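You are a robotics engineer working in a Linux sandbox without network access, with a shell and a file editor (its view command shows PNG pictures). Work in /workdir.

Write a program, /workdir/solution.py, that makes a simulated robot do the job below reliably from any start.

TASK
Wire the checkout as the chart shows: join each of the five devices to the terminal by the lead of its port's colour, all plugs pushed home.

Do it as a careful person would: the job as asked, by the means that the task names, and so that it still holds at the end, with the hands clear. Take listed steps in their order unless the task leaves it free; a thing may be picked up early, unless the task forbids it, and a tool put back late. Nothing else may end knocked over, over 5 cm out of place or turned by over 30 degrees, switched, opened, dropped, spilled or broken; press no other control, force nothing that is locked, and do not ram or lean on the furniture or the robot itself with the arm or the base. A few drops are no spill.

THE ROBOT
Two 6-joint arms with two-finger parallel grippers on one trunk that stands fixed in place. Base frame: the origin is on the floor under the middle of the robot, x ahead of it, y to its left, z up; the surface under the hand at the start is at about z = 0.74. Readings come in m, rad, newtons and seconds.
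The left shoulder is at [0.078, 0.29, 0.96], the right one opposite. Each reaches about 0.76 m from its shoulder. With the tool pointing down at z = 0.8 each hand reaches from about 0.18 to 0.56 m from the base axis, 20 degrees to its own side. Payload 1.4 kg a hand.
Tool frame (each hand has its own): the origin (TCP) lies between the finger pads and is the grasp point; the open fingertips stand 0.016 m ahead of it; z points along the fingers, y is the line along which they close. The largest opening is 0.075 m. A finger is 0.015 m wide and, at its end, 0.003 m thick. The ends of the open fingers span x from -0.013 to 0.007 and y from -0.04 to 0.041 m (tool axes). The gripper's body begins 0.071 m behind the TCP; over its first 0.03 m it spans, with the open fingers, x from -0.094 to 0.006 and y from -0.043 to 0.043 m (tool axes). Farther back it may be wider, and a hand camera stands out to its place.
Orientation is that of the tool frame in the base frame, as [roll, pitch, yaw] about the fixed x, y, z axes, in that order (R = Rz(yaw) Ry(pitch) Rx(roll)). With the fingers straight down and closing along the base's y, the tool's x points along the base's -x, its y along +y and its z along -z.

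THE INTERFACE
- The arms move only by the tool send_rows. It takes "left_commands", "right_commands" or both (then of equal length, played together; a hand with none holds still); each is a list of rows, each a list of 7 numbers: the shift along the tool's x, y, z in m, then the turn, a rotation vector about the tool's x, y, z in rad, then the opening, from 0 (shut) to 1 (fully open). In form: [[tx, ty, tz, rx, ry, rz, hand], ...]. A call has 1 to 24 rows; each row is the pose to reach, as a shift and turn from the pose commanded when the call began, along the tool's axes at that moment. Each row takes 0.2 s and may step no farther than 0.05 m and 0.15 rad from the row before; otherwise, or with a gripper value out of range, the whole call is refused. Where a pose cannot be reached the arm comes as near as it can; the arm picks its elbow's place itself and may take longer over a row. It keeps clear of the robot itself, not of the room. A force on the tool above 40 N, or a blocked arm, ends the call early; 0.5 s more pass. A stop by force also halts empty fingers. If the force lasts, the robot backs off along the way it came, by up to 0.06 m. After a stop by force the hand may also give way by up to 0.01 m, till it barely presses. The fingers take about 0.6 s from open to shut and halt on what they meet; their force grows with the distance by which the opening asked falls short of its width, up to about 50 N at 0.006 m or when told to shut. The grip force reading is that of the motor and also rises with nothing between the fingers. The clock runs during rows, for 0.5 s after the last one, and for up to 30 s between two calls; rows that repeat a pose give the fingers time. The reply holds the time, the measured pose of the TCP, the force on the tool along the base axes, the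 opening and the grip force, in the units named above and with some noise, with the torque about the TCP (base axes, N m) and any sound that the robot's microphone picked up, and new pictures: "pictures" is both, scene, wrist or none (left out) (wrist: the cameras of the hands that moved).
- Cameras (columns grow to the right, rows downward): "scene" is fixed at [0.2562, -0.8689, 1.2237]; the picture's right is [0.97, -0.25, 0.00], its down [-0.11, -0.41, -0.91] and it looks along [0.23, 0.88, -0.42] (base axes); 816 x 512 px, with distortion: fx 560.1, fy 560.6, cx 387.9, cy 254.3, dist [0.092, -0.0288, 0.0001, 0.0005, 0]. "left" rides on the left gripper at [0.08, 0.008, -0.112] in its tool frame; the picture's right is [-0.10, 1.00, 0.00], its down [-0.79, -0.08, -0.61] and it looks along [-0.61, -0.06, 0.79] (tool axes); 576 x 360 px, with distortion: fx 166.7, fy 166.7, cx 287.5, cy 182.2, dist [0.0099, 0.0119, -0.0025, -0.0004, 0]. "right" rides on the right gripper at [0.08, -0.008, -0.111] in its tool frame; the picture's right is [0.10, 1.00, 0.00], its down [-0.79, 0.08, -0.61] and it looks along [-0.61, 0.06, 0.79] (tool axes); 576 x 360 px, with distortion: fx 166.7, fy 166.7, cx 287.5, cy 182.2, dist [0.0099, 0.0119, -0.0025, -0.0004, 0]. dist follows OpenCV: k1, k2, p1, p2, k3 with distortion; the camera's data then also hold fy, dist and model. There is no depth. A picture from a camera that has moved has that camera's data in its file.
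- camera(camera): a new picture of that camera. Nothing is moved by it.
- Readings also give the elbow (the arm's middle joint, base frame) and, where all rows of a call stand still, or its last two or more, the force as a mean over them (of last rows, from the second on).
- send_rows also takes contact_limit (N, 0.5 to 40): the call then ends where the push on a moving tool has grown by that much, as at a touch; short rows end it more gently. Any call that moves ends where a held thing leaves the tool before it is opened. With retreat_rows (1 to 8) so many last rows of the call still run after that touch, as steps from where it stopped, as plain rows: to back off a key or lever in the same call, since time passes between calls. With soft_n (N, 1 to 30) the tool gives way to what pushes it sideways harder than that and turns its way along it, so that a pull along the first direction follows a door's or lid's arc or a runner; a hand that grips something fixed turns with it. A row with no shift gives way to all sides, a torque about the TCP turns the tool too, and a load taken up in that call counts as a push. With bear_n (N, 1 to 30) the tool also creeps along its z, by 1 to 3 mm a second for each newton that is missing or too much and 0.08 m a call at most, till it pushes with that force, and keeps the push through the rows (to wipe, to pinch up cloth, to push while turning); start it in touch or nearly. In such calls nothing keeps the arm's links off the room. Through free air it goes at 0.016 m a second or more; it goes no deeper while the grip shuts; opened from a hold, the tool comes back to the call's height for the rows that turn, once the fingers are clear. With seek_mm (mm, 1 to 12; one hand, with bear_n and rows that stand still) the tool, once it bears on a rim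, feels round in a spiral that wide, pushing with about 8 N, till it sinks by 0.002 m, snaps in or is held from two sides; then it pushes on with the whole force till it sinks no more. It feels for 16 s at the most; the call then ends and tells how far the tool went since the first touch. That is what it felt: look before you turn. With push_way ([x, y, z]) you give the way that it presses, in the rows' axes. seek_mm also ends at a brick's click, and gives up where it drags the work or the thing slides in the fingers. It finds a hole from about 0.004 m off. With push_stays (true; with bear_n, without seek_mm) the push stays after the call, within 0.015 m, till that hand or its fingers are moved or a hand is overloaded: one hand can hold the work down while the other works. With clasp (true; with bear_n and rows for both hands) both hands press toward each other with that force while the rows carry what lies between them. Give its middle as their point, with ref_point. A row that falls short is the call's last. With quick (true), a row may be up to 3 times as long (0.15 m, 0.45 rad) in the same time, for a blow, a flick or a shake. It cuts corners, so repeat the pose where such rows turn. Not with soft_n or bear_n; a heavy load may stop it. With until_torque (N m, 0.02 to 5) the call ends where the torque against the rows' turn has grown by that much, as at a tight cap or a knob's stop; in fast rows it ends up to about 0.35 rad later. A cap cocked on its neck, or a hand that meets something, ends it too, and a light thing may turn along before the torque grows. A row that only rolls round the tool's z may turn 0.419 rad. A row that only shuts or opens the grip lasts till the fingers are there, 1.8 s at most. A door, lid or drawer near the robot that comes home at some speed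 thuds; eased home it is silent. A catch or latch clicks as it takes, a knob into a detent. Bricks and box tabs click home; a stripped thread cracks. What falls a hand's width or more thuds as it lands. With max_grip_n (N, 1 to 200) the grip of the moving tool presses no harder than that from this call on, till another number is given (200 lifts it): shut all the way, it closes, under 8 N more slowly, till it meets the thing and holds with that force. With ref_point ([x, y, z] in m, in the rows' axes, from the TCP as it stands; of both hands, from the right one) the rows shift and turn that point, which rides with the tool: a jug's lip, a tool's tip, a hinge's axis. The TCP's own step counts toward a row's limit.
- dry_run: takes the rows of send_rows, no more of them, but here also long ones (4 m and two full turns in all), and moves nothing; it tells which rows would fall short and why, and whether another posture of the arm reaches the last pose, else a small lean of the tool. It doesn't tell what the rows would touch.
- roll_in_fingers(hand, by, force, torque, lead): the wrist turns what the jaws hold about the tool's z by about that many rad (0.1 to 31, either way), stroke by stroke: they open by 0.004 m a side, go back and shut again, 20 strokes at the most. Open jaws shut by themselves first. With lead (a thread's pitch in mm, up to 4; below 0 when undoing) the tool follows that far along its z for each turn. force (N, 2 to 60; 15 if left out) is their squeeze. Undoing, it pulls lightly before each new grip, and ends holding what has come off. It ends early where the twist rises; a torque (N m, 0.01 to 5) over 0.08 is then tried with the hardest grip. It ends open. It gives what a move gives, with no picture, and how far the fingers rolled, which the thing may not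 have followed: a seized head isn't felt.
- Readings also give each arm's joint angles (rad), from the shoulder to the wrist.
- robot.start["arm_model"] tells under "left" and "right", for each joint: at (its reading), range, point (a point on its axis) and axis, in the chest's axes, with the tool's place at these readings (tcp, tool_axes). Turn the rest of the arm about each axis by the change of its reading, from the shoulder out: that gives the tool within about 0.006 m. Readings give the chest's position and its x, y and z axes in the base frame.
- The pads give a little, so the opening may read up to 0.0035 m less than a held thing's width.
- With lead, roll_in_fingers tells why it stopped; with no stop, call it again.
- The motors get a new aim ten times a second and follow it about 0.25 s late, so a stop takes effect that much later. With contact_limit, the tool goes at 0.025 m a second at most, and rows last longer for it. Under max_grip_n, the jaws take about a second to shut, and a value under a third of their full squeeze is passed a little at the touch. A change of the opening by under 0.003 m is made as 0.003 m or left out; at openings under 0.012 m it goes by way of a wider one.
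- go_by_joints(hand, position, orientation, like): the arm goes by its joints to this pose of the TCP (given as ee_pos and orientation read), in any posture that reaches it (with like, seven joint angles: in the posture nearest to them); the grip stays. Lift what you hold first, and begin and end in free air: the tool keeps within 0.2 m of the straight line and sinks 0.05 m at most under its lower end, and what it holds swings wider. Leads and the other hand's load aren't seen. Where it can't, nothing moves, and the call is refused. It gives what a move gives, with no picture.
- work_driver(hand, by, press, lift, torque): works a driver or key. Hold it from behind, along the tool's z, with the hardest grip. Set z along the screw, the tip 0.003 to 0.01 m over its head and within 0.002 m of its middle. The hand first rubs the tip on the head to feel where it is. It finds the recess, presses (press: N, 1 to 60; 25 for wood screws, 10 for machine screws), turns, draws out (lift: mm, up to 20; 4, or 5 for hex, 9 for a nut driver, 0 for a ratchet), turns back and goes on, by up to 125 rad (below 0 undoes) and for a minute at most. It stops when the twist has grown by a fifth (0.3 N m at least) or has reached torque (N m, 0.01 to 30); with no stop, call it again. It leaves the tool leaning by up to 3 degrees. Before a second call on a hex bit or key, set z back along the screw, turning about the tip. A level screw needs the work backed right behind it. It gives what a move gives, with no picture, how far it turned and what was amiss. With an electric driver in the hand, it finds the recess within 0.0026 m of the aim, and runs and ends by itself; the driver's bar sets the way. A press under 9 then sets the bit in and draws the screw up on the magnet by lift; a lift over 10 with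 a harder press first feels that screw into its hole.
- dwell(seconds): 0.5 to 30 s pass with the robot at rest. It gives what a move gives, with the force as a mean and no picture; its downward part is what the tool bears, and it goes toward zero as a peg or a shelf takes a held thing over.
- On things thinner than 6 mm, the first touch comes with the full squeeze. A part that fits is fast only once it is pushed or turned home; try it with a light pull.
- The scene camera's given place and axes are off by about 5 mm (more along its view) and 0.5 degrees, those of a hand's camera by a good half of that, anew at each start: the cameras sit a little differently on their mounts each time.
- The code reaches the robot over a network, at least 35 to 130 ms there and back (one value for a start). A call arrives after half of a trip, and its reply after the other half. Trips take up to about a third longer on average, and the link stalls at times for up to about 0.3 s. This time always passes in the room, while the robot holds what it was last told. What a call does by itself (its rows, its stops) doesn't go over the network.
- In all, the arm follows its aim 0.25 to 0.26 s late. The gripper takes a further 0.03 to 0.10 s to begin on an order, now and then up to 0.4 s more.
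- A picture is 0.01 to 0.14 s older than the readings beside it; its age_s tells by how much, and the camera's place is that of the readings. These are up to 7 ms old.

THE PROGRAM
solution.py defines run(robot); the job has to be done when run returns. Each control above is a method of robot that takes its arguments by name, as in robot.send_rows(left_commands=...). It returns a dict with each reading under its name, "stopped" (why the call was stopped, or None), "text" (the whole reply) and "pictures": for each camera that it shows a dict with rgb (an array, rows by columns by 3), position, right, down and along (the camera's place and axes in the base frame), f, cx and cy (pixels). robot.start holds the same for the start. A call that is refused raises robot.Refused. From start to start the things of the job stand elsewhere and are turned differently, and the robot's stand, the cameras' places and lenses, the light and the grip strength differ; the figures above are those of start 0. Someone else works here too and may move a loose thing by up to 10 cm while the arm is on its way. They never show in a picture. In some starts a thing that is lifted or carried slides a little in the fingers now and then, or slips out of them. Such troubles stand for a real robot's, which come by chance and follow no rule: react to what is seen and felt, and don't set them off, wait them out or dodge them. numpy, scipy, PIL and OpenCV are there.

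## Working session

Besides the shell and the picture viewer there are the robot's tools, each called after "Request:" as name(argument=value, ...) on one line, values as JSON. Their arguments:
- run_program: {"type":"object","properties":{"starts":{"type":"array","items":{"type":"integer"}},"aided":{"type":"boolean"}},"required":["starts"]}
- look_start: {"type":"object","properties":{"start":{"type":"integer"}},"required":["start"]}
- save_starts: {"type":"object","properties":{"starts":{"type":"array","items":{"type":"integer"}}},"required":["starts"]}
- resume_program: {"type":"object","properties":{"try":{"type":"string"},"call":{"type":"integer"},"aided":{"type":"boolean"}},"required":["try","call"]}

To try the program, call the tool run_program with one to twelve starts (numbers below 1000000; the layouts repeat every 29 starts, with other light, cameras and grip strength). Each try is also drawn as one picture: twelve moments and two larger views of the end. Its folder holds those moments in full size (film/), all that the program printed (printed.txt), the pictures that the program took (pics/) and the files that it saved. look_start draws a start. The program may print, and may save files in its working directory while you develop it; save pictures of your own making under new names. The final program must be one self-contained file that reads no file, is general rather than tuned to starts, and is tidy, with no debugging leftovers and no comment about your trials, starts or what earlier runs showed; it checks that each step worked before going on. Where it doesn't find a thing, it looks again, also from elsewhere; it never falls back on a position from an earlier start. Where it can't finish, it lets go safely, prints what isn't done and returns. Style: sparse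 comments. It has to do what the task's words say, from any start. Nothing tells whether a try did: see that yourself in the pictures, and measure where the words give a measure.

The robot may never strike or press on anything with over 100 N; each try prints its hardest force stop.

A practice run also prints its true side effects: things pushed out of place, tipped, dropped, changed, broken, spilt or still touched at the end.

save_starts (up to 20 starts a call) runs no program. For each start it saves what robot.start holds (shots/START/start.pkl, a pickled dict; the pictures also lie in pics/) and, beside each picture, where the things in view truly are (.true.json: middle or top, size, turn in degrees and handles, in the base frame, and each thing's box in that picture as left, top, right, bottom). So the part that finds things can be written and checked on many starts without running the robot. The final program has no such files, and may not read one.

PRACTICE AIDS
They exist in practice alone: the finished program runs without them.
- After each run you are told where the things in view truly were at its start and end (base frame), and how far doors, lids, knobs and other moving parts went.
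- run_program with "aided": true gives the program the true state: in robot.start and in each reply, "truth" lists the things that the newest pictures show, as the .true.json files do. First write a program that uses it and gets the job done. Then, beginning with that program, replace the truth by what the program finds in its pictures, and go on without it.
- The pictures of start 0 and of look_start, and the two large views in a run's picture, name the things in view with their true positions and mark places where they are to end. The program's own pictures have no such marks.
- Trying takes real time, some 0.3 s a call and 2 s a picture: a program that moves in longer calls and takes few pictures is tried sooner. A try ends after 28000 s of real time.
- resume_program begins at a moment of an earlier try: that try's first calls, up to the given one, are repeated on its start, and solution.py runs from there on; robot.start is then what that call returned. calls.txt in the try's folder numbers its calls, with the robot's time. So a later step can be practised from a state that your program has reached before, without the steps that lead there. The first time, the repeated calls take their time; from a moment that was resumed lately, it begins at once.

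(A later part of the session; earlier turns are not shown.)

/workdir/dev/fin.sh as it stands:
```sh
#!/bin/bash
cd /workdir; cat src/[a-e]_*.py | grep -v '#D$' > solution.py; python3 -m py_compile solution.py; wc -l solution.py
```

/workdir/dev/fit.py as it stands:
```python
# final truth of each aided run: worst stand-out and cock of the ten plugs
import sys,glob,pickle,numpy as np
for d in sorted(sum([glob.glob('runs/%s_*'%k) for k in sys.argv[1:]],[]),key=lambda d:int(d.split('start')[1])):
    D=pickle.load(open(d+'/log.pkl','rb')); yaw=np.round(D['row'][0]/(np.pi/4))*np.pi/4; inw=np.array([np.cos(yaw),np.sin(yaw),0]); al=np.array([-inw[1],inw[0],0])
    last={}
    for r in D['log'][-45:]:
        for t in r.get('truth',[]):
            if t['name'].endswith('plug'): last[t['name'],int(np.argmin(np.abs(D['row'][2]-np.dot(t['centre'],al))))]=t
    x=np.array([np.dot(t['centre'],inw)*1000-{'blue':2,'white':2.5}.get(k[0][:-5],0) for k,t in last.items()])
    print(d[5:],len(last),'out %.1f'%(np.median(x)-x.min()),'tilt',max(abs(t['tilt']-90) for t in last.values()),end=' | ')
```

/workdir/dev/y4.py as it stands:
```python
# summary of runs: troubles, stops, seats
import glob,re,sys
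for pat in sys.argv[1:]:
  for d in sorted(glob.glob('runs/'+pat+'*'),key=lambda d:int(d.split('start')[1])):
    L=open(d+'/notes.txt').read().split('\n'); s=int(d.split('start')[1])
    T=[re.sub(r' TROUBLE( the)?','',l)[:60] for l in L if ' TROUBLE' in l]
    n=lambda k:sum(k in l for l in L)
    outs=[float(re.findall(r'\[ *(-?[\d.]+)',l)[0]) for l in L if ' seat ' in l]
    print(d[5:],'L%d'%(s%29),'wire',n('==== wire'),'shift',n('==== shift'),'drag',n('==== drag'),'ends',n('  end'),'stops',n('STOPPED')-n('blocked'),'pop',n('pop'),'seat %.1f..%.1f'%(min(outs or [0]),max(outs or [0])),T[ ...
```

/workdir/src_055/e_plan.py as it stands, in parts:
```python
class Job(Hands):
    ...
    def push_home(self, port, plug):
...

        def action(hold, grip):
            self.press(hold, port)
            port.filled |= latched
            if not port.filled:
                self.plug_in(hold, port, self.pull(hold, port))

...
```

Request:
run_program(starts=[807,836,848,865,877,894,832,833,834,835,837,838], aided=true)

```text
start 807: the program ran to its end; ended at 795 s after 608 calls; force stops 0; side effects: none; picture: runs/055_start807/film.png
truly, at the start (base frame, m): blue lead middle [0.251, 0.365, 0.743]; blue plug middle [0.243, 0.429, 0.748], turned -49.0 degrees; blue plug middle [0.314, 0.348, 0.748], turned -49.0 degrees; red lead middle [0.331, 0.223, 0.743]; red plug middle [0.305, 0.283, 0.748], turned -34.0 degrees; red plug middle [0.395, 0.223, 0.748], turned -34.0 degrees; green lead middle [0.122, 0.524, 0.743]; green plug middle [0.102, 0.585, 0.748], turned -39.0 degrees; green plug middle [0.186, 0.517, 0.748], turned -39.0 degrees; yellow lead middle [0.481, -0.008, 0.743]; yellow plug middle [0.499, 0.053, 0.748],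 turned -74.0 degrees; yellow plug middle [0.528, -0.051, 0.748], turned -74.0 degrees; white lead middle [0.483, 0.141, 0.743]; white plug middle [0.454, 0.199, 0.748], turned -29.0 degrees; white plug middle [0.549, 0.147, 0.748], turned -29.0 degrees; wiring chart middle [0.584, 0.541, 0.873], turned -46.0 degrees
truly, at the end (base frame, m): blue lead middle [0.241, 0.4, 0.764]; blue plug middle [0.371, 0.352, 0.774], turned -46.0 degrees; blue plug middle [0.223, 0.499, 0.774], turned -45.0 degrees; red lead middle [0.289, 0.372, 0.776]; red plug middle [0.344, 0.376, 0.774], turned -45.0 degrees; red plug middle [0.294, 0.426, 0.775], turned -45.0 degrees; green lead middle [0.431, 0.235, 0.761]; green plug middle [0.421, 0.299, 0.774], turned -44.0 degrees; green plug middle [0.497, 0.222, 0.775], turned -45.0 degrees; yellow lead middle [0.446, 0.209, 0.764]; yellow plug middle [0.395, 0.324, 0.774], turned -44.0 degrees; yellow plug middle [0.554, 0.166, 0.774], turned -46.0 degrees; white lead middle [0.495, 0.157, 0.766]; white plug middle [0.448, 0.275, 0.774], turned -44.0 degrees; white plug middle [0.613, 0.111, 0.774], turned -45.0 degrees; wiring chart middle [0.584, 0.541, 0.873], turned -46.0 degrees
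All ten plugs are home.
cpu 34.904724485 FILLED 10 {'red': 0, 'blue': 0, 'green': 0, 'yellow': 0, 'white': 0}

start 836: the program ran to its end; ended at 944 s after 775 calls; force stops 0; side effects: none; picture: runs/055_start836/film.png
truly, at the start (base frame, m): blue lead middle [0.251, 0.365, 0.743]; blue plug middle [0.243, 0.429, 0.748], turned -49.0 degrees; blue plug middle [0.314, 0.348, 0.748], turned -49.0 degrees; red lead middle [0.331, 0.223, 0.743]; red plug middle [0.305, 0.283, 0.748], turned -34.0 degrees; red plug middle [0.395, 0.223, 0.748], turned -34.0 degrees; green lead middle [0.122, 0.524, 0.743]; green plug middle [0.186, 0.517, 0.748], turned -39.0 degrees; yellow lead middle [0.481, -0.008, 0.743]; yellow plug middle [0.499, 0.053, 0.748], turned -74.0 degrees; yellow plug middle [0.528, -0.051, 0.748], turned -74.0 degrees; white lead middle [0.483, 0.141, 0.743]; white plug middle [0.454, 0.199, 0.748], turned -29.0 degrees; white plug middle [0.549, 0.147, 0.748], turned -29.0 degrees; wiring chart middle [0.584, 0.541, 0.873], turned -46.0 degrees; orange t-shirt middle [0.756, -0.104, 0.766], its own corners (two of the hem, then the upper outer ends) [[0.749, -0.086, 0.741], [0.732, -0.151, 0.741], [0.721, -0.192, 0.745], [0.76, -0.005, 0.741]], the middle of its top edge [0.675, -0.185, 0.741], 24% lying open
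truly, at the end (base frame, m): blue lead middle [0.242, 0.396, 0.765]; blue plug middle [0.371, 0.352, 0.774], turned -46.0 degrees; red lead middle [0.275, 0.362, 0.783]; red plug middle [0.344, 0.376, 0.774], turned -45.0 degrees; red plug middle [0.294, 0.426, 0.775], turned -45.0 degrees; green lead middle [0.431, 0.235, 0.761]; green plug middle [0.421, 0.299, 0.775], turned -44.0 degrees; green plug middle [0.498, 0.222, 0.774], turned -45.0 degrees; yellow lead middle [0.441, 0.211, 0.766]; yellow plug middle [0.395, 0.325, 0.774], turned -45.0 degrees; yellow plug middle [0.554, 0.166, 0.774], turned -46.0 degrees; white lead middle [0.494, 0.157, 0.767]; white plug middle [0.448, 0.275, 0.774], turned -45.0 degrees; white plug middle [0.612, 0.111, 0.774], turned -46.0 degrees; wiring chart middle [0.584, 0.541, 0.873], turned -46.0 degrees
All ten plugs are home.
cpu 37.715225255 FILLED 10 {'red': 0, 'blue': 1, 'green': 1, 'yellow': 0, 'white': 0}

start 848: the program ran to its end; ended at 948 s after 724 calls; force stops 0; side effects: none; picture: runs/055_start848/film.png
truly, at the start (base frame, m): blue lead middle [0.284, 0.407, 0.743]; blue plug middle [0.28, 0.472, 0.748], turned -52.0 degrees; blue plug middle [0.346, 0.386, 0.748], turned -52.0 degrees; red lead middle [0.401, 0.29, 0.743]; red plug middle [0.386, 0.353, 0.748], turned -44.0 degrees; red plug middle [0.464, 0.279, 0.748], turned -43.0 degrees; green lead middle [0.147, 0.518, 0.743]; green plug middle [0.164, 0.58, 0.748], turned -72.0 degrees; green plug middle [0.197, 0.477, 0.748], turned -72.0 degrees; yellow lead middle [0.678, 0.075, 0.743]; yellow plug middle [0.632, 0.12, 0.748], turned -13.0 degrees; yellow plug middle [0.738, 0.1, 0.748], turned -9.0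 degrees; white lead middle [0.53, 0.177, 0.743]; white plug middle [0.509, 0.238, 0.748], turned -37.0 degrees; white plug middle [0.596, 0.173, 0.748], turned -37.0 degrees; wiring chart middle [0.624, 0.553, 0.873], turned -48.0 degrees
truly, at the end (base frame, m): blue lead middle [0.275, 0.439, 0.763]; blue plug middle [0.406, 0.387, 0.774], turned -46.0 degrees; red lead middle [0.328, 0.409, 0.771]; red plug middle [0.38, 0.411, 0.774], turned -45.0 degrees; green lead middle [0.467, 0.27, 0.761]; green plug middle [0.456, 0.334, 0.774], turned -45.0 degrees; green plug middle [0.533, 0.257, 0.774], turned -45.0 degrees; yellow lead middle [0.476, 0.246, 0.766]; yellow plug middle [0.431, 0.36, 0.774], turned -44.0 degrees; yellow plug middle [0.589, 0.201, 0.774], turned -46.0 degrees; white lead middle [0.53, 0.192, 0.767]; white plug middle [0.483, 0.311, 0.774], turned -45.0 degrees; white plug middle [0.648, 0.146, 0.774], turned -46.0 degrees; wiring chart middle [0.624, 0.553, 0.873], turned -48.0 degrees
All ten plugs are home.
cpu 51.054283446 FILLED 10 {'red': 2, 'blue': 0, 'green': 0, 'yellow': 0, 'white': 0}

start 865: the program ran to its end; ended at 1022 s after 823 calls; force stops 0; side effects: none; picture: runs/055_start865/film.png
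truly, at the start (base frame, m): blue lead middle [0.251, 0.365, 0.743]; blue plug middle [0.243, 0.429, 0.748], turned -49.0 degrees; blue plug middle [0.314, 0.348, 0.748], turned -49.0 degrees; red lead middle [0.331, 0.223, 0.743]; red plug middle [0.305, 0.283, 0.748], turned -34.0 degrees; red plug middle [0.395, 0.223, 0.748], turned -34.0 degrees; green lead middle [0.122, 0.524, 0.743]; green plug middle [0.102, 0.585, 0.748], turned -39.0 degrees; green plug middle [0.186, 0.517, 0.748], turned -39.0 degrees; yellow lead middle [0.481, -0.008, 0.743]; yellow plug middle [0.499, 0.053, 0.748], turned -74.0 degrees; yellow plug middle [0.528, -0.051, 0.748], turned -74.0 degrees; white lead middle [0.483, 0.141, 0.743]; white plug middle [0.454, 0.199, 0.748], turned -29.0 degrees; white plug middle [0.549, 0.147, 0.748], turned -29.0 degrees; wiring chart middle [0.584, 0.541, 0.873], turned -46.0 degrees
truly, at the end (base frame, m): blue lead middle [0.241, 0.395, 0.766]; blue plug middle [0.371, 0.352, 0.774], turned -46.0 degrees; blue plug middle [0.223, 0.499, 0.774], turned -45.0 degrees; red lead middle [0.291, 0.373, 0.772]; red plug middle [0.344, 0.376, 0.774], turned -45.0 degrees; red plug middle [0.294, 0.426, 0.775], turned -45.0 degrees; green lead middle [0.431, 0.235, 0.761]; green plug middle [0.421, 0.299, 0.774], turned -45.0 degrees; green plug middle [0.498, 0.222, 0.774], turned -45.0 degrees; yellow lead middle [0.441, 0.211, 0.765]; yellow plug middle [0.395, 0.325, 0.774], turned -45.0 degrees; yellow plug middle [0.554, 0.166, 0.774], turned -46.0 degrees; white lead middle [0.495, 0.157, 0.766]; white plug middle [0.448, 0.275, 0.774], turned -45.0 degrees; white plug middle [0.613, 0.111, 0.774], turned -45.0 degrees; wiring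 chart middle [0.584, 0.541, 0.873], turned -46.0 degrees
All ten plugs are home.
cpu 41.672947954 FILLED 10 {'red': 0, 'blue': 4, 'green': 0, 'yellow': 0, 'white': 0}

start 877: the program ran to its end; ended at 982 s after 754 calls; force stops 0; side effects: none; picture: runs/055_start877/film.png
truly, at the start (base frame, m): blue lead middle [0.284, 0.407, 0.743]; blue plug middle [0.28, 0.472, 0.748], turned -52.0 degrees; blue plug middle [0.346, 0.386, 0.748], turned -52.0 degrees; red lead middle [0.401, 0.29, 0.743]; red plug middle [0.386, 0.353, 0.748], turned -44.0 degrees; red plug middle [0.464, 0.279, 0.748], turned -43.0 degrees; green lead middle [0.147, 0.518, 0.743]; green plug middle [0.164, 0.58, 0.748], turned -72.0 degrees; green plug middle [0.197, 0.477, 0.748], turned -72.0 degrees; yellow lead middle [0.678, 0.075, 0.743]; yellow plug middle [0.632, 0.12, 0.748], turned -13.0 degrees; yellow plug middle [0.738, 0.1, 0.748], turned -9.0 degrees; white lead middle [0.53, 0.177, 0.743]; white plug middle [0.509, 0.238, 0.748], turned -37.0 degrees; white plug middle [0.596, 0.173, 0.748], turned -37.0 degrees
truly, at the end (base frame, m): blue lead middle [0.275, 0.439, 0.764]; blue plug middle [0.406, 0.387, 0.774], turned -46.0 degrees; blue plug middle [0.259, 0.534, 0.774], turned -45.0 degrees; red lead middle [0.328, 0.409, 0.771]; red plug middle [0.38, 0.411, 0.774], turned -45.0 degrees; red plug middle [0.33, 0.461, 0.774], turned -45.0 degrees; green lead middle [0.467, 0.27, 0.761]; green plug middle [0.456, 0.334, 0.774], turned -45.0 degrees; green plug middle [0.533, 0.257, 0.774], turned -45.0 degrees; yellow lead middle [0.476, 0.247, 0.766]; yellow plug middle [0.431, 0.36, 0.774], turned -45.0 degrees; yellow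 plug middle [0.589, 0.201, 0.774], turned -46.0 degrees; white lead middle [0.53, 0.192, 0.767]; white plug middle [0.483, 0.311, 0.774], turned -45.0 degrees; white plug middle [0.648, 0.146, 0.774], turned -46.0 degrees; wiring chart middle [0.624, 0.553, 0.873], turned -48.0 degrees
All ten plugs are home.
cpu 51.630150704 FILLED 10 {'red': 2, 'blue': 0, 'green': 0, 'yellow': 0, 'white': 0}

start 894: the program ran to its end; ended at 1107 s after 898 calls; force stops 0; side effects: none; picture: runs/055_start894/film.png
truly, at the start (base frame, m): blue lead middle [0.251, 0.365, 0.743]; blue plug middle [0.243, 0.429, 0.748], turned -49.0 degrees; blue plug middle [0.314, 0.348, 0.748], turned -49.0 degrees; red lead middle [0.331, 0.223, 0.743]; red plug middle [0.305, 0.283, 0.748], turned -34.0 degrees; red plug middle [0.395, 0.223, 0.748], turned -34.0 degrees; green lead middle [0.122, 0.524, 0.743]; green plug middle [0.102, 0.585, 0.748], turned -39.0 degrees; green plug middle [0.186, 0.517, 0.748], turned -39.0 degrees; yellow lead middle [0.481, -0.008, 0.743]; yellow plug middle [0.499, 0.053, 0.748], turned -74.0 degrees; yellow plug middle [0.528, -0.051, 0.748], turned -74.0 degrees; white lead middle [0.483, 0.141, 0.743]; white plug middle [0.454, 0.199, 0.748], turned -29.0 degrees; white plug middle [0.549, 0.147, 0.748], turned -29.0 degrees; wiring chart middle [0.584, 0.541, 0.873], turned -46.0 degrees
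truly, at the end (base frame, m): blue lead middle [0.24, 0.398, 0.767]; blue plug middle [0.371, 0.352, 0.774], turned -46.0 degrees; blue plug middle [0.223, 0.499, 0.774], turned -45.0 degrees; red lead middle [0.29, 0.372, 0.776]; red plug middle [0.344, 0.376, 0.774], turned -45.0 degrees; red plug middle [0.294, 0.426, 0.775], turned -45.0 degrees; green lead middle [0.431, 0.229, 0.761]; green plug middle [0.42, 0.299, 0.775], turned -46.0 degrees; green plug middle [0.498, 0.221, 0.774], turned -42.0 degrees; yellow lead middle [0.441, 0.211, 0.766]; yellow plug middle [0.395, 0.324, 0.774], turned -44.0 degrees; yellow plug middle [0.554, 0.166, 0.774], turned -47.0 degrees; white lead middle [0.494, 0.157, 0.767]; white plug middle [0.448, 0.275, 0.774], turned -45.0 degrees; white plug middle [0.612, 0.111, 0.774], turned -45.0 degrees; wiring chart middle [0.584, 0.541, 0.873], turned -46.0 degrees
All ten plugs are home.
cpu 49.475512532 FILLED 10 {'red': 0, 'blue': 2, 'green': 1, 'yellow': 0, 'white': 0}

start 832: the program ran to its end; ended at 881 s after 728 calls; force stops 0; side effects: none; picture: runs/055_start832/film.png
truly, at the start (base frame, m): blue lead middle [0.342, 0.06, 0.743]; blue plug middle [0.398, 0.093, 0.748], turned -115.0 degrees; blue plug middle [0.352, -0.004, 0.748], turned -115.0 degrees; red lead middle [0.462, -0.025, 0.743]; red plug middle [0.495, 0.03, 0.748], turned -88.0 degrees; red plug middle [0.499, -0.078, 0.748], turned -88.0 degrees; green lead middle [0.433, 0.267, 0.743]; green plug middle [0.45, 0.329, 0.748], turned -73.0 degrees; green plug middle [0.482, 0.225, 0.748], turned -73.0 degrees; yellow lead middle [0.42, -0.362, 0.743]; yellow plug middle [0.415, -0.298, 0.748], turned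 -53.0 degrees; yellow plug middle [0.48, -0.385, 0.748], turned -53.0 degrees; white lead middle [0.423, -0.162, 0.743]; white plug middle [0.475, -0.123, 0.748], turned -109.0 degrees; white plug middle [0.44, -0.225, 0.748], turned -109.0 degrees; orange t-shirt middle [0.461, -0.558, 0.766], its own corners (two of the hem, then the upper outer ends) [[0.468, -0.54, 0.741], [0.41, -0.574, 0.741], [0.374, -0.596, 0.745], [0.534, -0.492, 0.741]], the middle of its top edge [0.346, -0.558, 0.741], 24% lying open
truly, at the end (base frame, m): blue lead middle [0.464, 0.14, 0.768]; blue plug middle [0.511, 0.245, 0.774], turned -90.0 degrees; blue plug middle [0.511, 0.036, 0.774], turned -91.0 degrees; red lead middle [0.474, 0.105, 0.76]; red plug middle [0.509, 0.143, 0.774], turned -90.0 degrees; red plug middle [0.509, 0.072, 0.774], turned -90.0 degrees; green lead middle [0.471, -0.09, 0.76]; green plug middle [0.509, -0.036, 0.774], turned -90.0 degrees; green plug middle [0.509, -0.145, 0.774], turned -90.0 degrees; yellow lead middle [0.461, -0.114, 0.765]; yellow plug middle [0.509, -0.001, 0.774], turned -89.0 degrees; yellow plug middle [0.509, -0.225, 0.774], turned -91.0 degrees; white lead middle [0.459, -0.19, 0.767]; white plug middle [0.511, -0.072, 0.774], turned -89.0 degrees; white plug middle [0.511, -0.305, 0.774], turned -90.0 degrees; orange t-shirt middle [0.461, -0.558, 0.766], its own corners (two of the hem, then the upper outer ends) [[0.468, -0.54, 0.741], [0.41, -0.574, 0.741], [0.374, -0.596, 0.745], [0.534, -0.492, 0.741]], the middle of its top edge [0.346, -0.558, 0.741], 24% lying open
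All ten plugs are home.
cpu 36.588557303 FILLED 10 {'red': 0, 'blue': 1, 'green': 0, 'yellow': 0, 'white': 0}

start 833: the program ran to its end; ended at 667 s after 565 calls; force stops 0; side effects: none; picture: runs/055_start833/film.png
truly, at the start (base frame, m): blue lead middle [0.395, 0.231, 0.743]; blue plug middle [0.423, 0.29, 0.748], turned -81.0 degrees; blue plug middle [0.44, 0.183, 0.748], turned -81.0 degrees; red lead middle [0.339, 0.093, 0.743]; red plug middle [0.362, 0.153, 0.748], turned -78.0 degrees; red plug middle [0.385, 0.048, 0.748], turned -78.0 degrees; green lead middle [0.356, 0.434, 0.743]; green plug middle [0.411, 0.466, 0.748], turned -116.0 degrees; green plug middle [0.363, 0.37, 0.748], turned -116.0 degrees; yellow lead middle [0.259, -0.192, 0.743]; yellow plug middle [0.272, -0.129, 0.748], turned -70.0 degrees; yellow plug middle [0.31, -0.231, 0.748], turned -70.0 degrees; white lead middle [0.355, -0.099, 0.743]; white plug middle [0.37, -0.036, 0.748], turned -68.0 degrees; white plug middle [0.41, -0.136, 0.748], turned -68.0 degrees
truly, at the end (base frame, m): blue lead middle [0.414, 0.241, 0.766]; blue plug middle [0.461, 0.345, 0.774], turned -90.0 degrees; blue plug middle [0.461, 0.136, 0.774], turned -90.0 degrees; red lead middle [0.424, 0.206, 0.76]; red plug middle [0.459, 0.243, 0.774], turned -90.0 degrees; red plug middle [0.459, 0.172, 0.774], turned -90.0 degrees; green lead middle [0.421, 0.011, 0.761]; green plug middle [0.459, 0.064, 0.774], turned -90.0 degrees; green plug middle [0.459, -0.045, 0.774], turned -90.0 degrees; yellow lead middle [0.412, -0.014, 0.766]; yellow plug middle [0.459, 0.099, 0.774], turned -88.0 degrees; yellow plug middle [0.459, -0.124, 0.774], turned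 -91.0 degrees; white lead middle [0.411, -0.089, 0.767]; white plug middle [0.461, 0.028, 0.774], turned -90.0 degrees; white plug middle [0.461, -0.205, 0.774], turned -90.0 degrees; orange t-shirt middle [0.411, -0.458, 0.766], its own corners (two of the hem, then the upper outer ends) [[0.419, -0.44, 0.741], [0.36, -0.474, 0.741], [0.324, -0.496, 0.745], [0.484, -0.392, 0.741]], the middle of its top edge [0.296, -0.458, 0.741], 24% lying open
All ten plugs are home.
cpu 26.751416292 FILLED 10 {'red': 0, 'blue': 0, 'green': 0, 'yellow': 0, 'white': 0}

start 834: the program ran to its end; ended at 663 s after 543 calls; force stops 0; side effects: none; picture: runs/055_start834/film.png
truly, at the start (base frame, m): blue lead middle [0.419, 0.238, 0.743]; blue plug middle [0.47, 0.278, 0.748], turned -108.0 degrees; blue plug middle [0.437, 0.175, 0.748], turned -108.0 degrees; red lead middle [0.443, 0.079, 0.743]; red plug middle [0.478, 0.133, 0.748], turned -90.0 degrees; red plug middle [0.478, 0.025, 0.748], turned -90.0 degrees; green lead middle [0.407, 0.408, 0.743]; green plug middle [0.454, 0.45, 0.748], turned -105.0 degrees; green plug middle [0.425, 0.346, 0.748], turned -105.0 degrees; yellow lead middle [0.403, -0.275, 0.743]; yellow plug middle [0.415, -0.212, 0.748], turned -68.0 degrees; yellow plug middle [0.455, -0.312, 0.748], turned -68.0 degrees; white lead middle [0.41, -0.065, 0.743]; white plug middle [0.463, -0.027, 0.748], turned -110.0 degrees; white plug middle [0.427, -0.129, 0.748], turned -110.0 degrees
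truly, at the end (base frame, m): blue lead middle [0.473, 0.247, 0.768]; blue plug middle [0.511, 0.345, 0.774], turned -90.0 degrees; blue plug middle [0.51, 0.136, 0.774], turned -90.0 degrees; red lead middle [0.473, 0.205, 0.762]; red plug middle [0.509, 0.243, 0.774], turned -90.0 degrees; red plug middle [0.509, 0.172, 0.774], turned -90.0 degrees; green lead middle [0.471, 0.011, 0.761]; green plug middle [0.509, 0.064, 0.774], turned -90.0 degrees; green plug middle [0.509, -0.045, 0.774], turned -90.0 degrees; yellow lead middle [0.462, -0.013, 0.765]; yellow plug middle [0.509, 0.099, 0.774], turned -89.0 degrees; yellow plug middle [0.509, -0.125, 0.774], turned -91.0 degrees; white lead middle [0.461, -0.089, 0.767]; white plug middle [0.511, 0.028, 0.774], turned -90.0 degrees; white plug middle [0.511, -0.205, 0.774], turned -90.0 degrees; orange t-shirt middle [0.461, -0.458, 0.766], its own corners (two of the hem, then the upper outer ends) [[0.469, -0.44, 0.741], [0.41, -0.474, 0.741], [0.374, -0.496, 0.745], [0.534, -0.392, 0.741]], the middle of its top edge [0.346, -0.458, 0.741], 24% lying open
All ten plugs are home.
cpu 27.633417364 FILLED 10 {'red': 1, 'blue': 0, 'green': 0, 'yellow': 0, 'white': 0}

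start 835: the program ran to its end; ended at 838 s after 653 calls; force stops 0; side effects: none; picture: runs/055_start835/film.png
truly, at the start (base frame, m): blue lead middle [0.363, 0.168, 0.743]; blue plug middle [0.376, 0.232, 0.748], turned -68.0 degrees; blue plug middle [0.418, 0.132, 0.748], turned -68.0 degrees; red lead middle [0.36, 0.021, 0.743]; red plug middle [0.388, 0.079, 0.748], turned -83.0 degrees; red plug middle [0.401, -0.029, 0.748], turned -83.0 degrees; green lead middle [0.398, 0.395, 0.743]; green plug middle [0.456, 0.421, 0.748], turned -123.0 degrees; green plug middle [0.397, 0.33, 0.748], turned -123.0 degrees; yellow lead middle [0.363, -0.288, 0.743]; yellow plug middle [0.408, -0.243, 0.748], turned -103.0 degrees; yellow plug middle [0.384, -0.348, 0.748], turned -103.0 degrees; white lead middle [0.348, -0.121, 0.743]; white plug middle [0.404, -0.087, 0.748], turned -114.0 degrees; white plug middle [0.36, -0.186, 0.748], turned -114.0 degrees
truly, at the end (base frame, m): blue lead middle [0.413, 0.19, 0.764]; blue plug middle [0.461, 0.295, 0.774], turned -90.0 degrees; blue plug middle [0.461, 0.086, 0.774], turned -90.0 degrees; red lead middle [0.423, 0.156, 0.764]; red plug middle [0.459, 0.193, 0.774], turned -90.0 degrees; red plug middle [0.459, 0.122, 0.774], turned -90.0 degrees; green lead middle [0.421, -0.039, 0.761]; green plug middle [0.459, 0.014, 0.774], turned -90.0 degrees; green plug middle [0.459, -0.095, 0.774], turned -90.0 degrees; yellow lead middle [0.411, -0.064, 0.765]; yellow plug middle [0.459, 0.05, 0.774], turned -89.0 degrees; yellow plug middle [0.459, -0.175, 0.774], turned -90.0 degrees; white lead middle [0.411, -0.139, 0.767]; white plug middle [0.461, -0.022, 0.774], turned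 -90.0 degrees; white plug middle [0.461, -0.255, 0.774], turned -90.0 degrees; orange t-shirt middle [0.411, -0.508, 0.766], its own corners (two of the hem, then the upper outer ends) [[0.419, -0.49, 0.741], [0.36, -0.524, 0.741], [0.324, -0.546, 0.745], [0.484, -0.442, 0.741]], the middle of its top edge [0.296, -0.508, 0.741], 24% lying open
All ten plugs are home.
cpu 31.467411563 FILLED 10 {'red': 0, 'blue': 0, 'green': 1, 'yellow': 0, 'white': 0}

start 837: the program ran to its end; ended at 677 s after 570 calls; force stops 0; side effects: none; picture: runs/055_start837/film.png
truly, at the start (base frame, m): blue lead middle [0.376, 0.143, 0.743]; blue plug middle [0.414, 0.196, 0.748], turned -91.0 degrees; blue plug middle [0.412, 0.088, 0.748], turned -91.0 degrees; red lead middle [0.337, -0.015, 0.743]; red plug middle [0.357, 0.041, 0.748], turned -78.0 degrees; red plug middle [0.379, -0.064, 0.748], turned -78.0 degrees; green lead middle [0.268, 0.184, 0.743]; green plug middle [0.315, 0.227, 0.748], turned -105.0 degrees; green plug middle [0.287, 0.123, 0.748], turned -105.0 degrees; yellow lead middle [0.368, -0.368, 0.743]; yellow plug middle [0.373, -0.304, 0.748], turned -62.0 degrees; yellow plug middle [0.424, -0.399, 0.748], turned -62.0 degrees; white lead middle [0.294, -0.128, 0.743]; white plug middle [0.293, -0.064, 0.748], turned -55.0 degrees; white plug middle [0.355, -0.152, 0.748], turned -55.0 degrees
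truly, at the end (base frame, m): blue lead middle [0.414, 0.141, 0.766]; blue plug middle [0.461, 0.245, 0.774], turned -90.0 degrees; blue plug middle [0.461, 0.036, 0.774], turned -90.0 degrees; red lead middle [0.424, 0.106, 0.761]; red plug middle [0.459, 0.143, 0.774], turned -91.0 degrees; red plug middle [0.459, 0.072, 0.774], turned -90.0 degrees; green lead middle [0.421, -0.089, 0.76]; green plug middle [0.459, -0.036, 0.774], turned -90.0 degrees; green plug middle [0.459, -0.145, 0.774], turned -90.0 degrees; yellow lead middle [0.411, -0.113, 0.765]; yellow plug middle [0.459, 0.0, 0.774], turned -90.0 degrees; yellow plug middle [0.459, -0.225, 0.774], turned -91.0 degrees; white lead middle [0.411, -0.189, 0.767]; white plug middle [0.461, -0.072, 0.774], turned -90.0 degrees; white plug middle [0.461, -0.305, 0.774], turned -90.0 degrees; orange t-shirt middle [0.411, -0.558, 0.766], its own corners (two of the hem, then the upper outer ends) [[0.418, -0.54, 0.741], [0.36, -0.574, 0.741], [0.324, -0.596, 0.745], [0.484, -0.492, 0.741]], the middle of its top edge [0.296, -0.558, 0.741], 24% lying open
All ten plugs are home.
cpu 28.169572137 FILLED 10 {'red': 0, 'blue': 0, 'green': 0, 'yellow': 0, 'white': 0}

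start 838: the program ran to its end; ended at 946 s after 736 calls; force stops 0; side effects: none; picture: runs/055_start838/film.png
truly, at the start (base frame, m): blue lead middle [0.43, 0.132, 0.743]; blue plug middle [0.475, 0.18, 0.748], turned -99.0 degrees; blue plug middle [0.459, 0.073, 0.748], turned -99.0 degrees; red lead middle [0.412, -0.031, 0.743]; red plug middle [0.436, 0.029, 0.748], turned -79.0 degrees; red plug middle [0.457, -0.077, 0.748], turned -79.0 degrees; green lead middle [0.458, 0.337, 0.743]; green plug middle [0.489, 0.392, 0.748], turned -86.0 degrees; green plug middle [0.496, 0.285, 0.748], turned -86.0 degrees; yellow lead middle [0.412, -0.323, 0.743]; yellow plug middle [0.467, -0.292, 0.748], turned -118.0 degrees; yellow plug middle [0.417, -0.387, 0.748], turned -118.0 degrees; white lead middle [0.329, -0.116, 0.743]; white plug middle [0.343, -0.053, 0.748], turned -68.0 degrees; white plug middle [0.384, -0.153, 0.748], turned -68.0 degrees
truly, at the end (base frame, m): blue lead middle [0.465, 0.142, 0.765]; blue plug middle [0.511, 0.244, 0.774], turned -89.0 degrees; blue plug middle [0.511, 0.036, 0.774], turned -91.0 degrees; red lead middle [0.473, 0.106, 0.76]; red plug middle [0.509, 0.143, 0.774], turned -90.0 degrees; red plug middle [0.509, 0.072, 0.774], turned -90.0 degrees; green lead middle [0.471, -0.094, 0.76]; green plug middle [0.509, -0.037, 0.774], turned -88.0 degrees; green plug middle [0.509, -0.145, 0.774], turned -90.0 degrees; yellow lead middle [0.46, -0.116, 0.765]; yellow plug middle [0.509, -0.001, 0.774], turned -88.0 degrees; yellow plug middle [0.509, -0.225, 0.774], turned -90.0 degrees; white lead middle [0.461, -0.189, 0.767]; white plug middle [0.511, -0.073, 0.774], turned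 -89.0 degrees; white plug middle [0.511, -0.305, 0.774], turned -90.0 degrees; orange t-shirt middle [0.461, -0.558, 0.766], its own corners (two of the hem, then the upper outer ends) [[0.468, -0.54, 0.741], [0.41, -0.574, 0.741], [0.374, -0.596, 0.745], [0.534, -0.492, 0.741]], the middle of its top edge [0.346, -0.558, 0.741], 24% lying open
All ten plugs are home.
cpu 40.180124514 FILLED 10 {'red': 1, 'blue': 0, 'green': 1, 'yellow': 0, 'white': 0}
```

```bash
cd /workdir; python3 dev/y4.py 055 | cut -c1-380; python3 dev/fit.py 055
```

```text
055_start807 L24 wire 10 shift 5 drag 0 ends 12 stops 0 pop 0 seat -0.6..0.7 []
055_start832 L20 wire 12 shift 7 drag 0 ends 12 stops 0 pop 0 seat -2.5..0.9 ['281 blue plug sits badly in the fingers']
055_start833 L21 wire 10 shift 3 drag 0 ends 11 stops 0 pop 0 seat -0.6..1.0 []
055_start834 L22 wire 10 shift 3 drag 0 ends 11 stops 0 pop 0 seat -0.3..0.6 ['202 left arm fell short']
055_start835 L23 wire 12 shift 4 drag 0 ends 12 stops 0 pop 0 seat -1.9..0.8 ['530 green plug sits badly in the fingers']
055_start836 L24 wire 13 shift 6 drag 0 ends 17 stops 1 pop 0 seat -6.0..0.7 ['349 green plug was gripped askew, or along with a cable', '591 blue plug did not go in']
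055_start837 L25 wire 10 shift 4 drag 0 ends 11 stops 0 pop 0 seat -0.3..0.4 []
055_start838 L26 wire 11 shift 7 drag 1 ends 12 stops 0 pop 0 seat -0.6..0.4 ['334 red plug lies under a wired lead', '643 green plug sits badly in the fingers']
055_start848 L7 wire 11 shift 9 drag 0 ends 11 stops 0 pop 0 seat -1.5..0.4 ['342 left arm cannot reach that far', '634 red plug is not where it was seen']
055_start865 L24 wire 14 shift 7 drag 1 ends 14 stops 1 pop 0 seat -1.2..0.3 ['504 fingers did not get round the blue plug', '596 blue plug did not go in', '626 blue plug stood on its side', '652 blue plug stood on its side']
055_start877 L7 wire 12 shift 9 drag 0 ends 11 stops 0 pop 0 seat -1.9..0.5 ['337 left arm cannot reach that far', '634 red plug is not where it was seen']
055_start894 L24 wire 14 shift 8 drag 1 ends 17 stops 0 pop 0 seat -1.6..0.6 ['541 green plug did not go in', '693 blue plug lies under a wired lead', '743 blue plug was gripped askew, or along with a cable']
055_start807 12 out 127.1 tilt 2 | 055_start832 10 out 0.5 tilt 1 | 055_start833 12 out 104.0 tilt 1 | 055_start834 12 out 131.0 tilt 1 | 055_start835 10 out 0.5 tilt 1 | 055_start836 10 out 0.6 tilt 2 | 055_start837 10 out 0.5 tilt 1 | 055_start838 10 out 0.5 tilt 1 | 055_start848 11 out 129.0 tilt 1 | 055_start865 12 out 115.3 tilt 2 | 055_start877 10 out 0.2 tilt 1 | 055_start894 10 out 0.3 tilt 3 | 
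```

```bash
cd /workdir; dev/fin.sh; python3 dev/lint.py; wc -l solution.py; awk 'length>120{print FILENAME": "FNR": "length}' solution.py; grep -nE "note\(|open\(|pickle|truth|#D|traceback|start [0-9]|trial" solution.py; grep -n "^ *#" solution.py | cut -c1-150; grep -n "^import\|^from" solution.py; cp solution.py tmp/solution_056.py
```

```text
1782 solution.py
unused local action {'grip'}
triple blanks 0
1782 solution.py
21:# The room between the last port on the left and the wall.
27:# Half sizes of a plug's body, and the length of the metal in front of it.
30:# The height at which a lying plug's middle shows; its shaded underside does not.
34:# How far a plug may differ from where it is expected: shifts and turns in its own axes.
44:# The fingers' tilt, and how far behind a plug's middle they hold it to keep clear of the device.
53:# The balls (middle, radius) with which the robot keeps a hand clear of its trunk.
58:# Ways for a carried plug to get round the trunk, nearer to the row or higher, the slightest first.
67:# Expected errors of an arm: joint offsets, sag, play, and the camera's turn and shift on its mount.
261:        # After a stop the commanded pose is known only roughly.
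278:            # The trunk is in the way: sidestep first.
879:        # What is wider than a plug is no part of a lead.
1153:            # In a light grip the plug can turn, and lies down flat as it is pressed on the counter.
1258:        # With the plug's tip dipped the hand stands more upright, and takes less room.
1296:                # Wedged: the pin is in the hole, but not in line with it.
1303:                # The camera is least sure along its line of sight; a tip that met the face tells that error.
1345:            # A plug wedges when its rear rides up or sinks, so the push slants against that.
1364:                # The soft wrist dives as the plug comes free, unless the pull slants upward.
1524:            # The stiff cable may push the other plug ahead, toward the counter's edge.
1631:            # The other plug would be towed to where it cannot be gripped.
6:import re
8:import cv2
9:import numpy as np
10:from scipy import ndimage, special
11:from scipy.spatial.transform import Rotation
```

```bash
cd /workdir; sed -i 's/        def action(hold, grip):/        def action(hold, _):/' src/e_plan.py; dev/fin.sh; python3 dev/lint.py; python3 -c "import solution; print('ok')"; cp solution.py tmp/solution_056.py; rm -rf src_056; cp -r src src_056; python3 -c "
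print([(s,s%29) for s in (5001,12345,23456,34567,45678,56789,67890,78901,89012,101112,131415,161718)])"
```

```text
1782 solution.py
triple blanks 0
ok
[(5001, 13), (12345, 20), (23456, 24), (34567, 28), (45678, 3), (56789, 7), (67890, 1), (78901, 21), (89012, 11), (101112, 18), (131415, 16), (161718, 14)]
```

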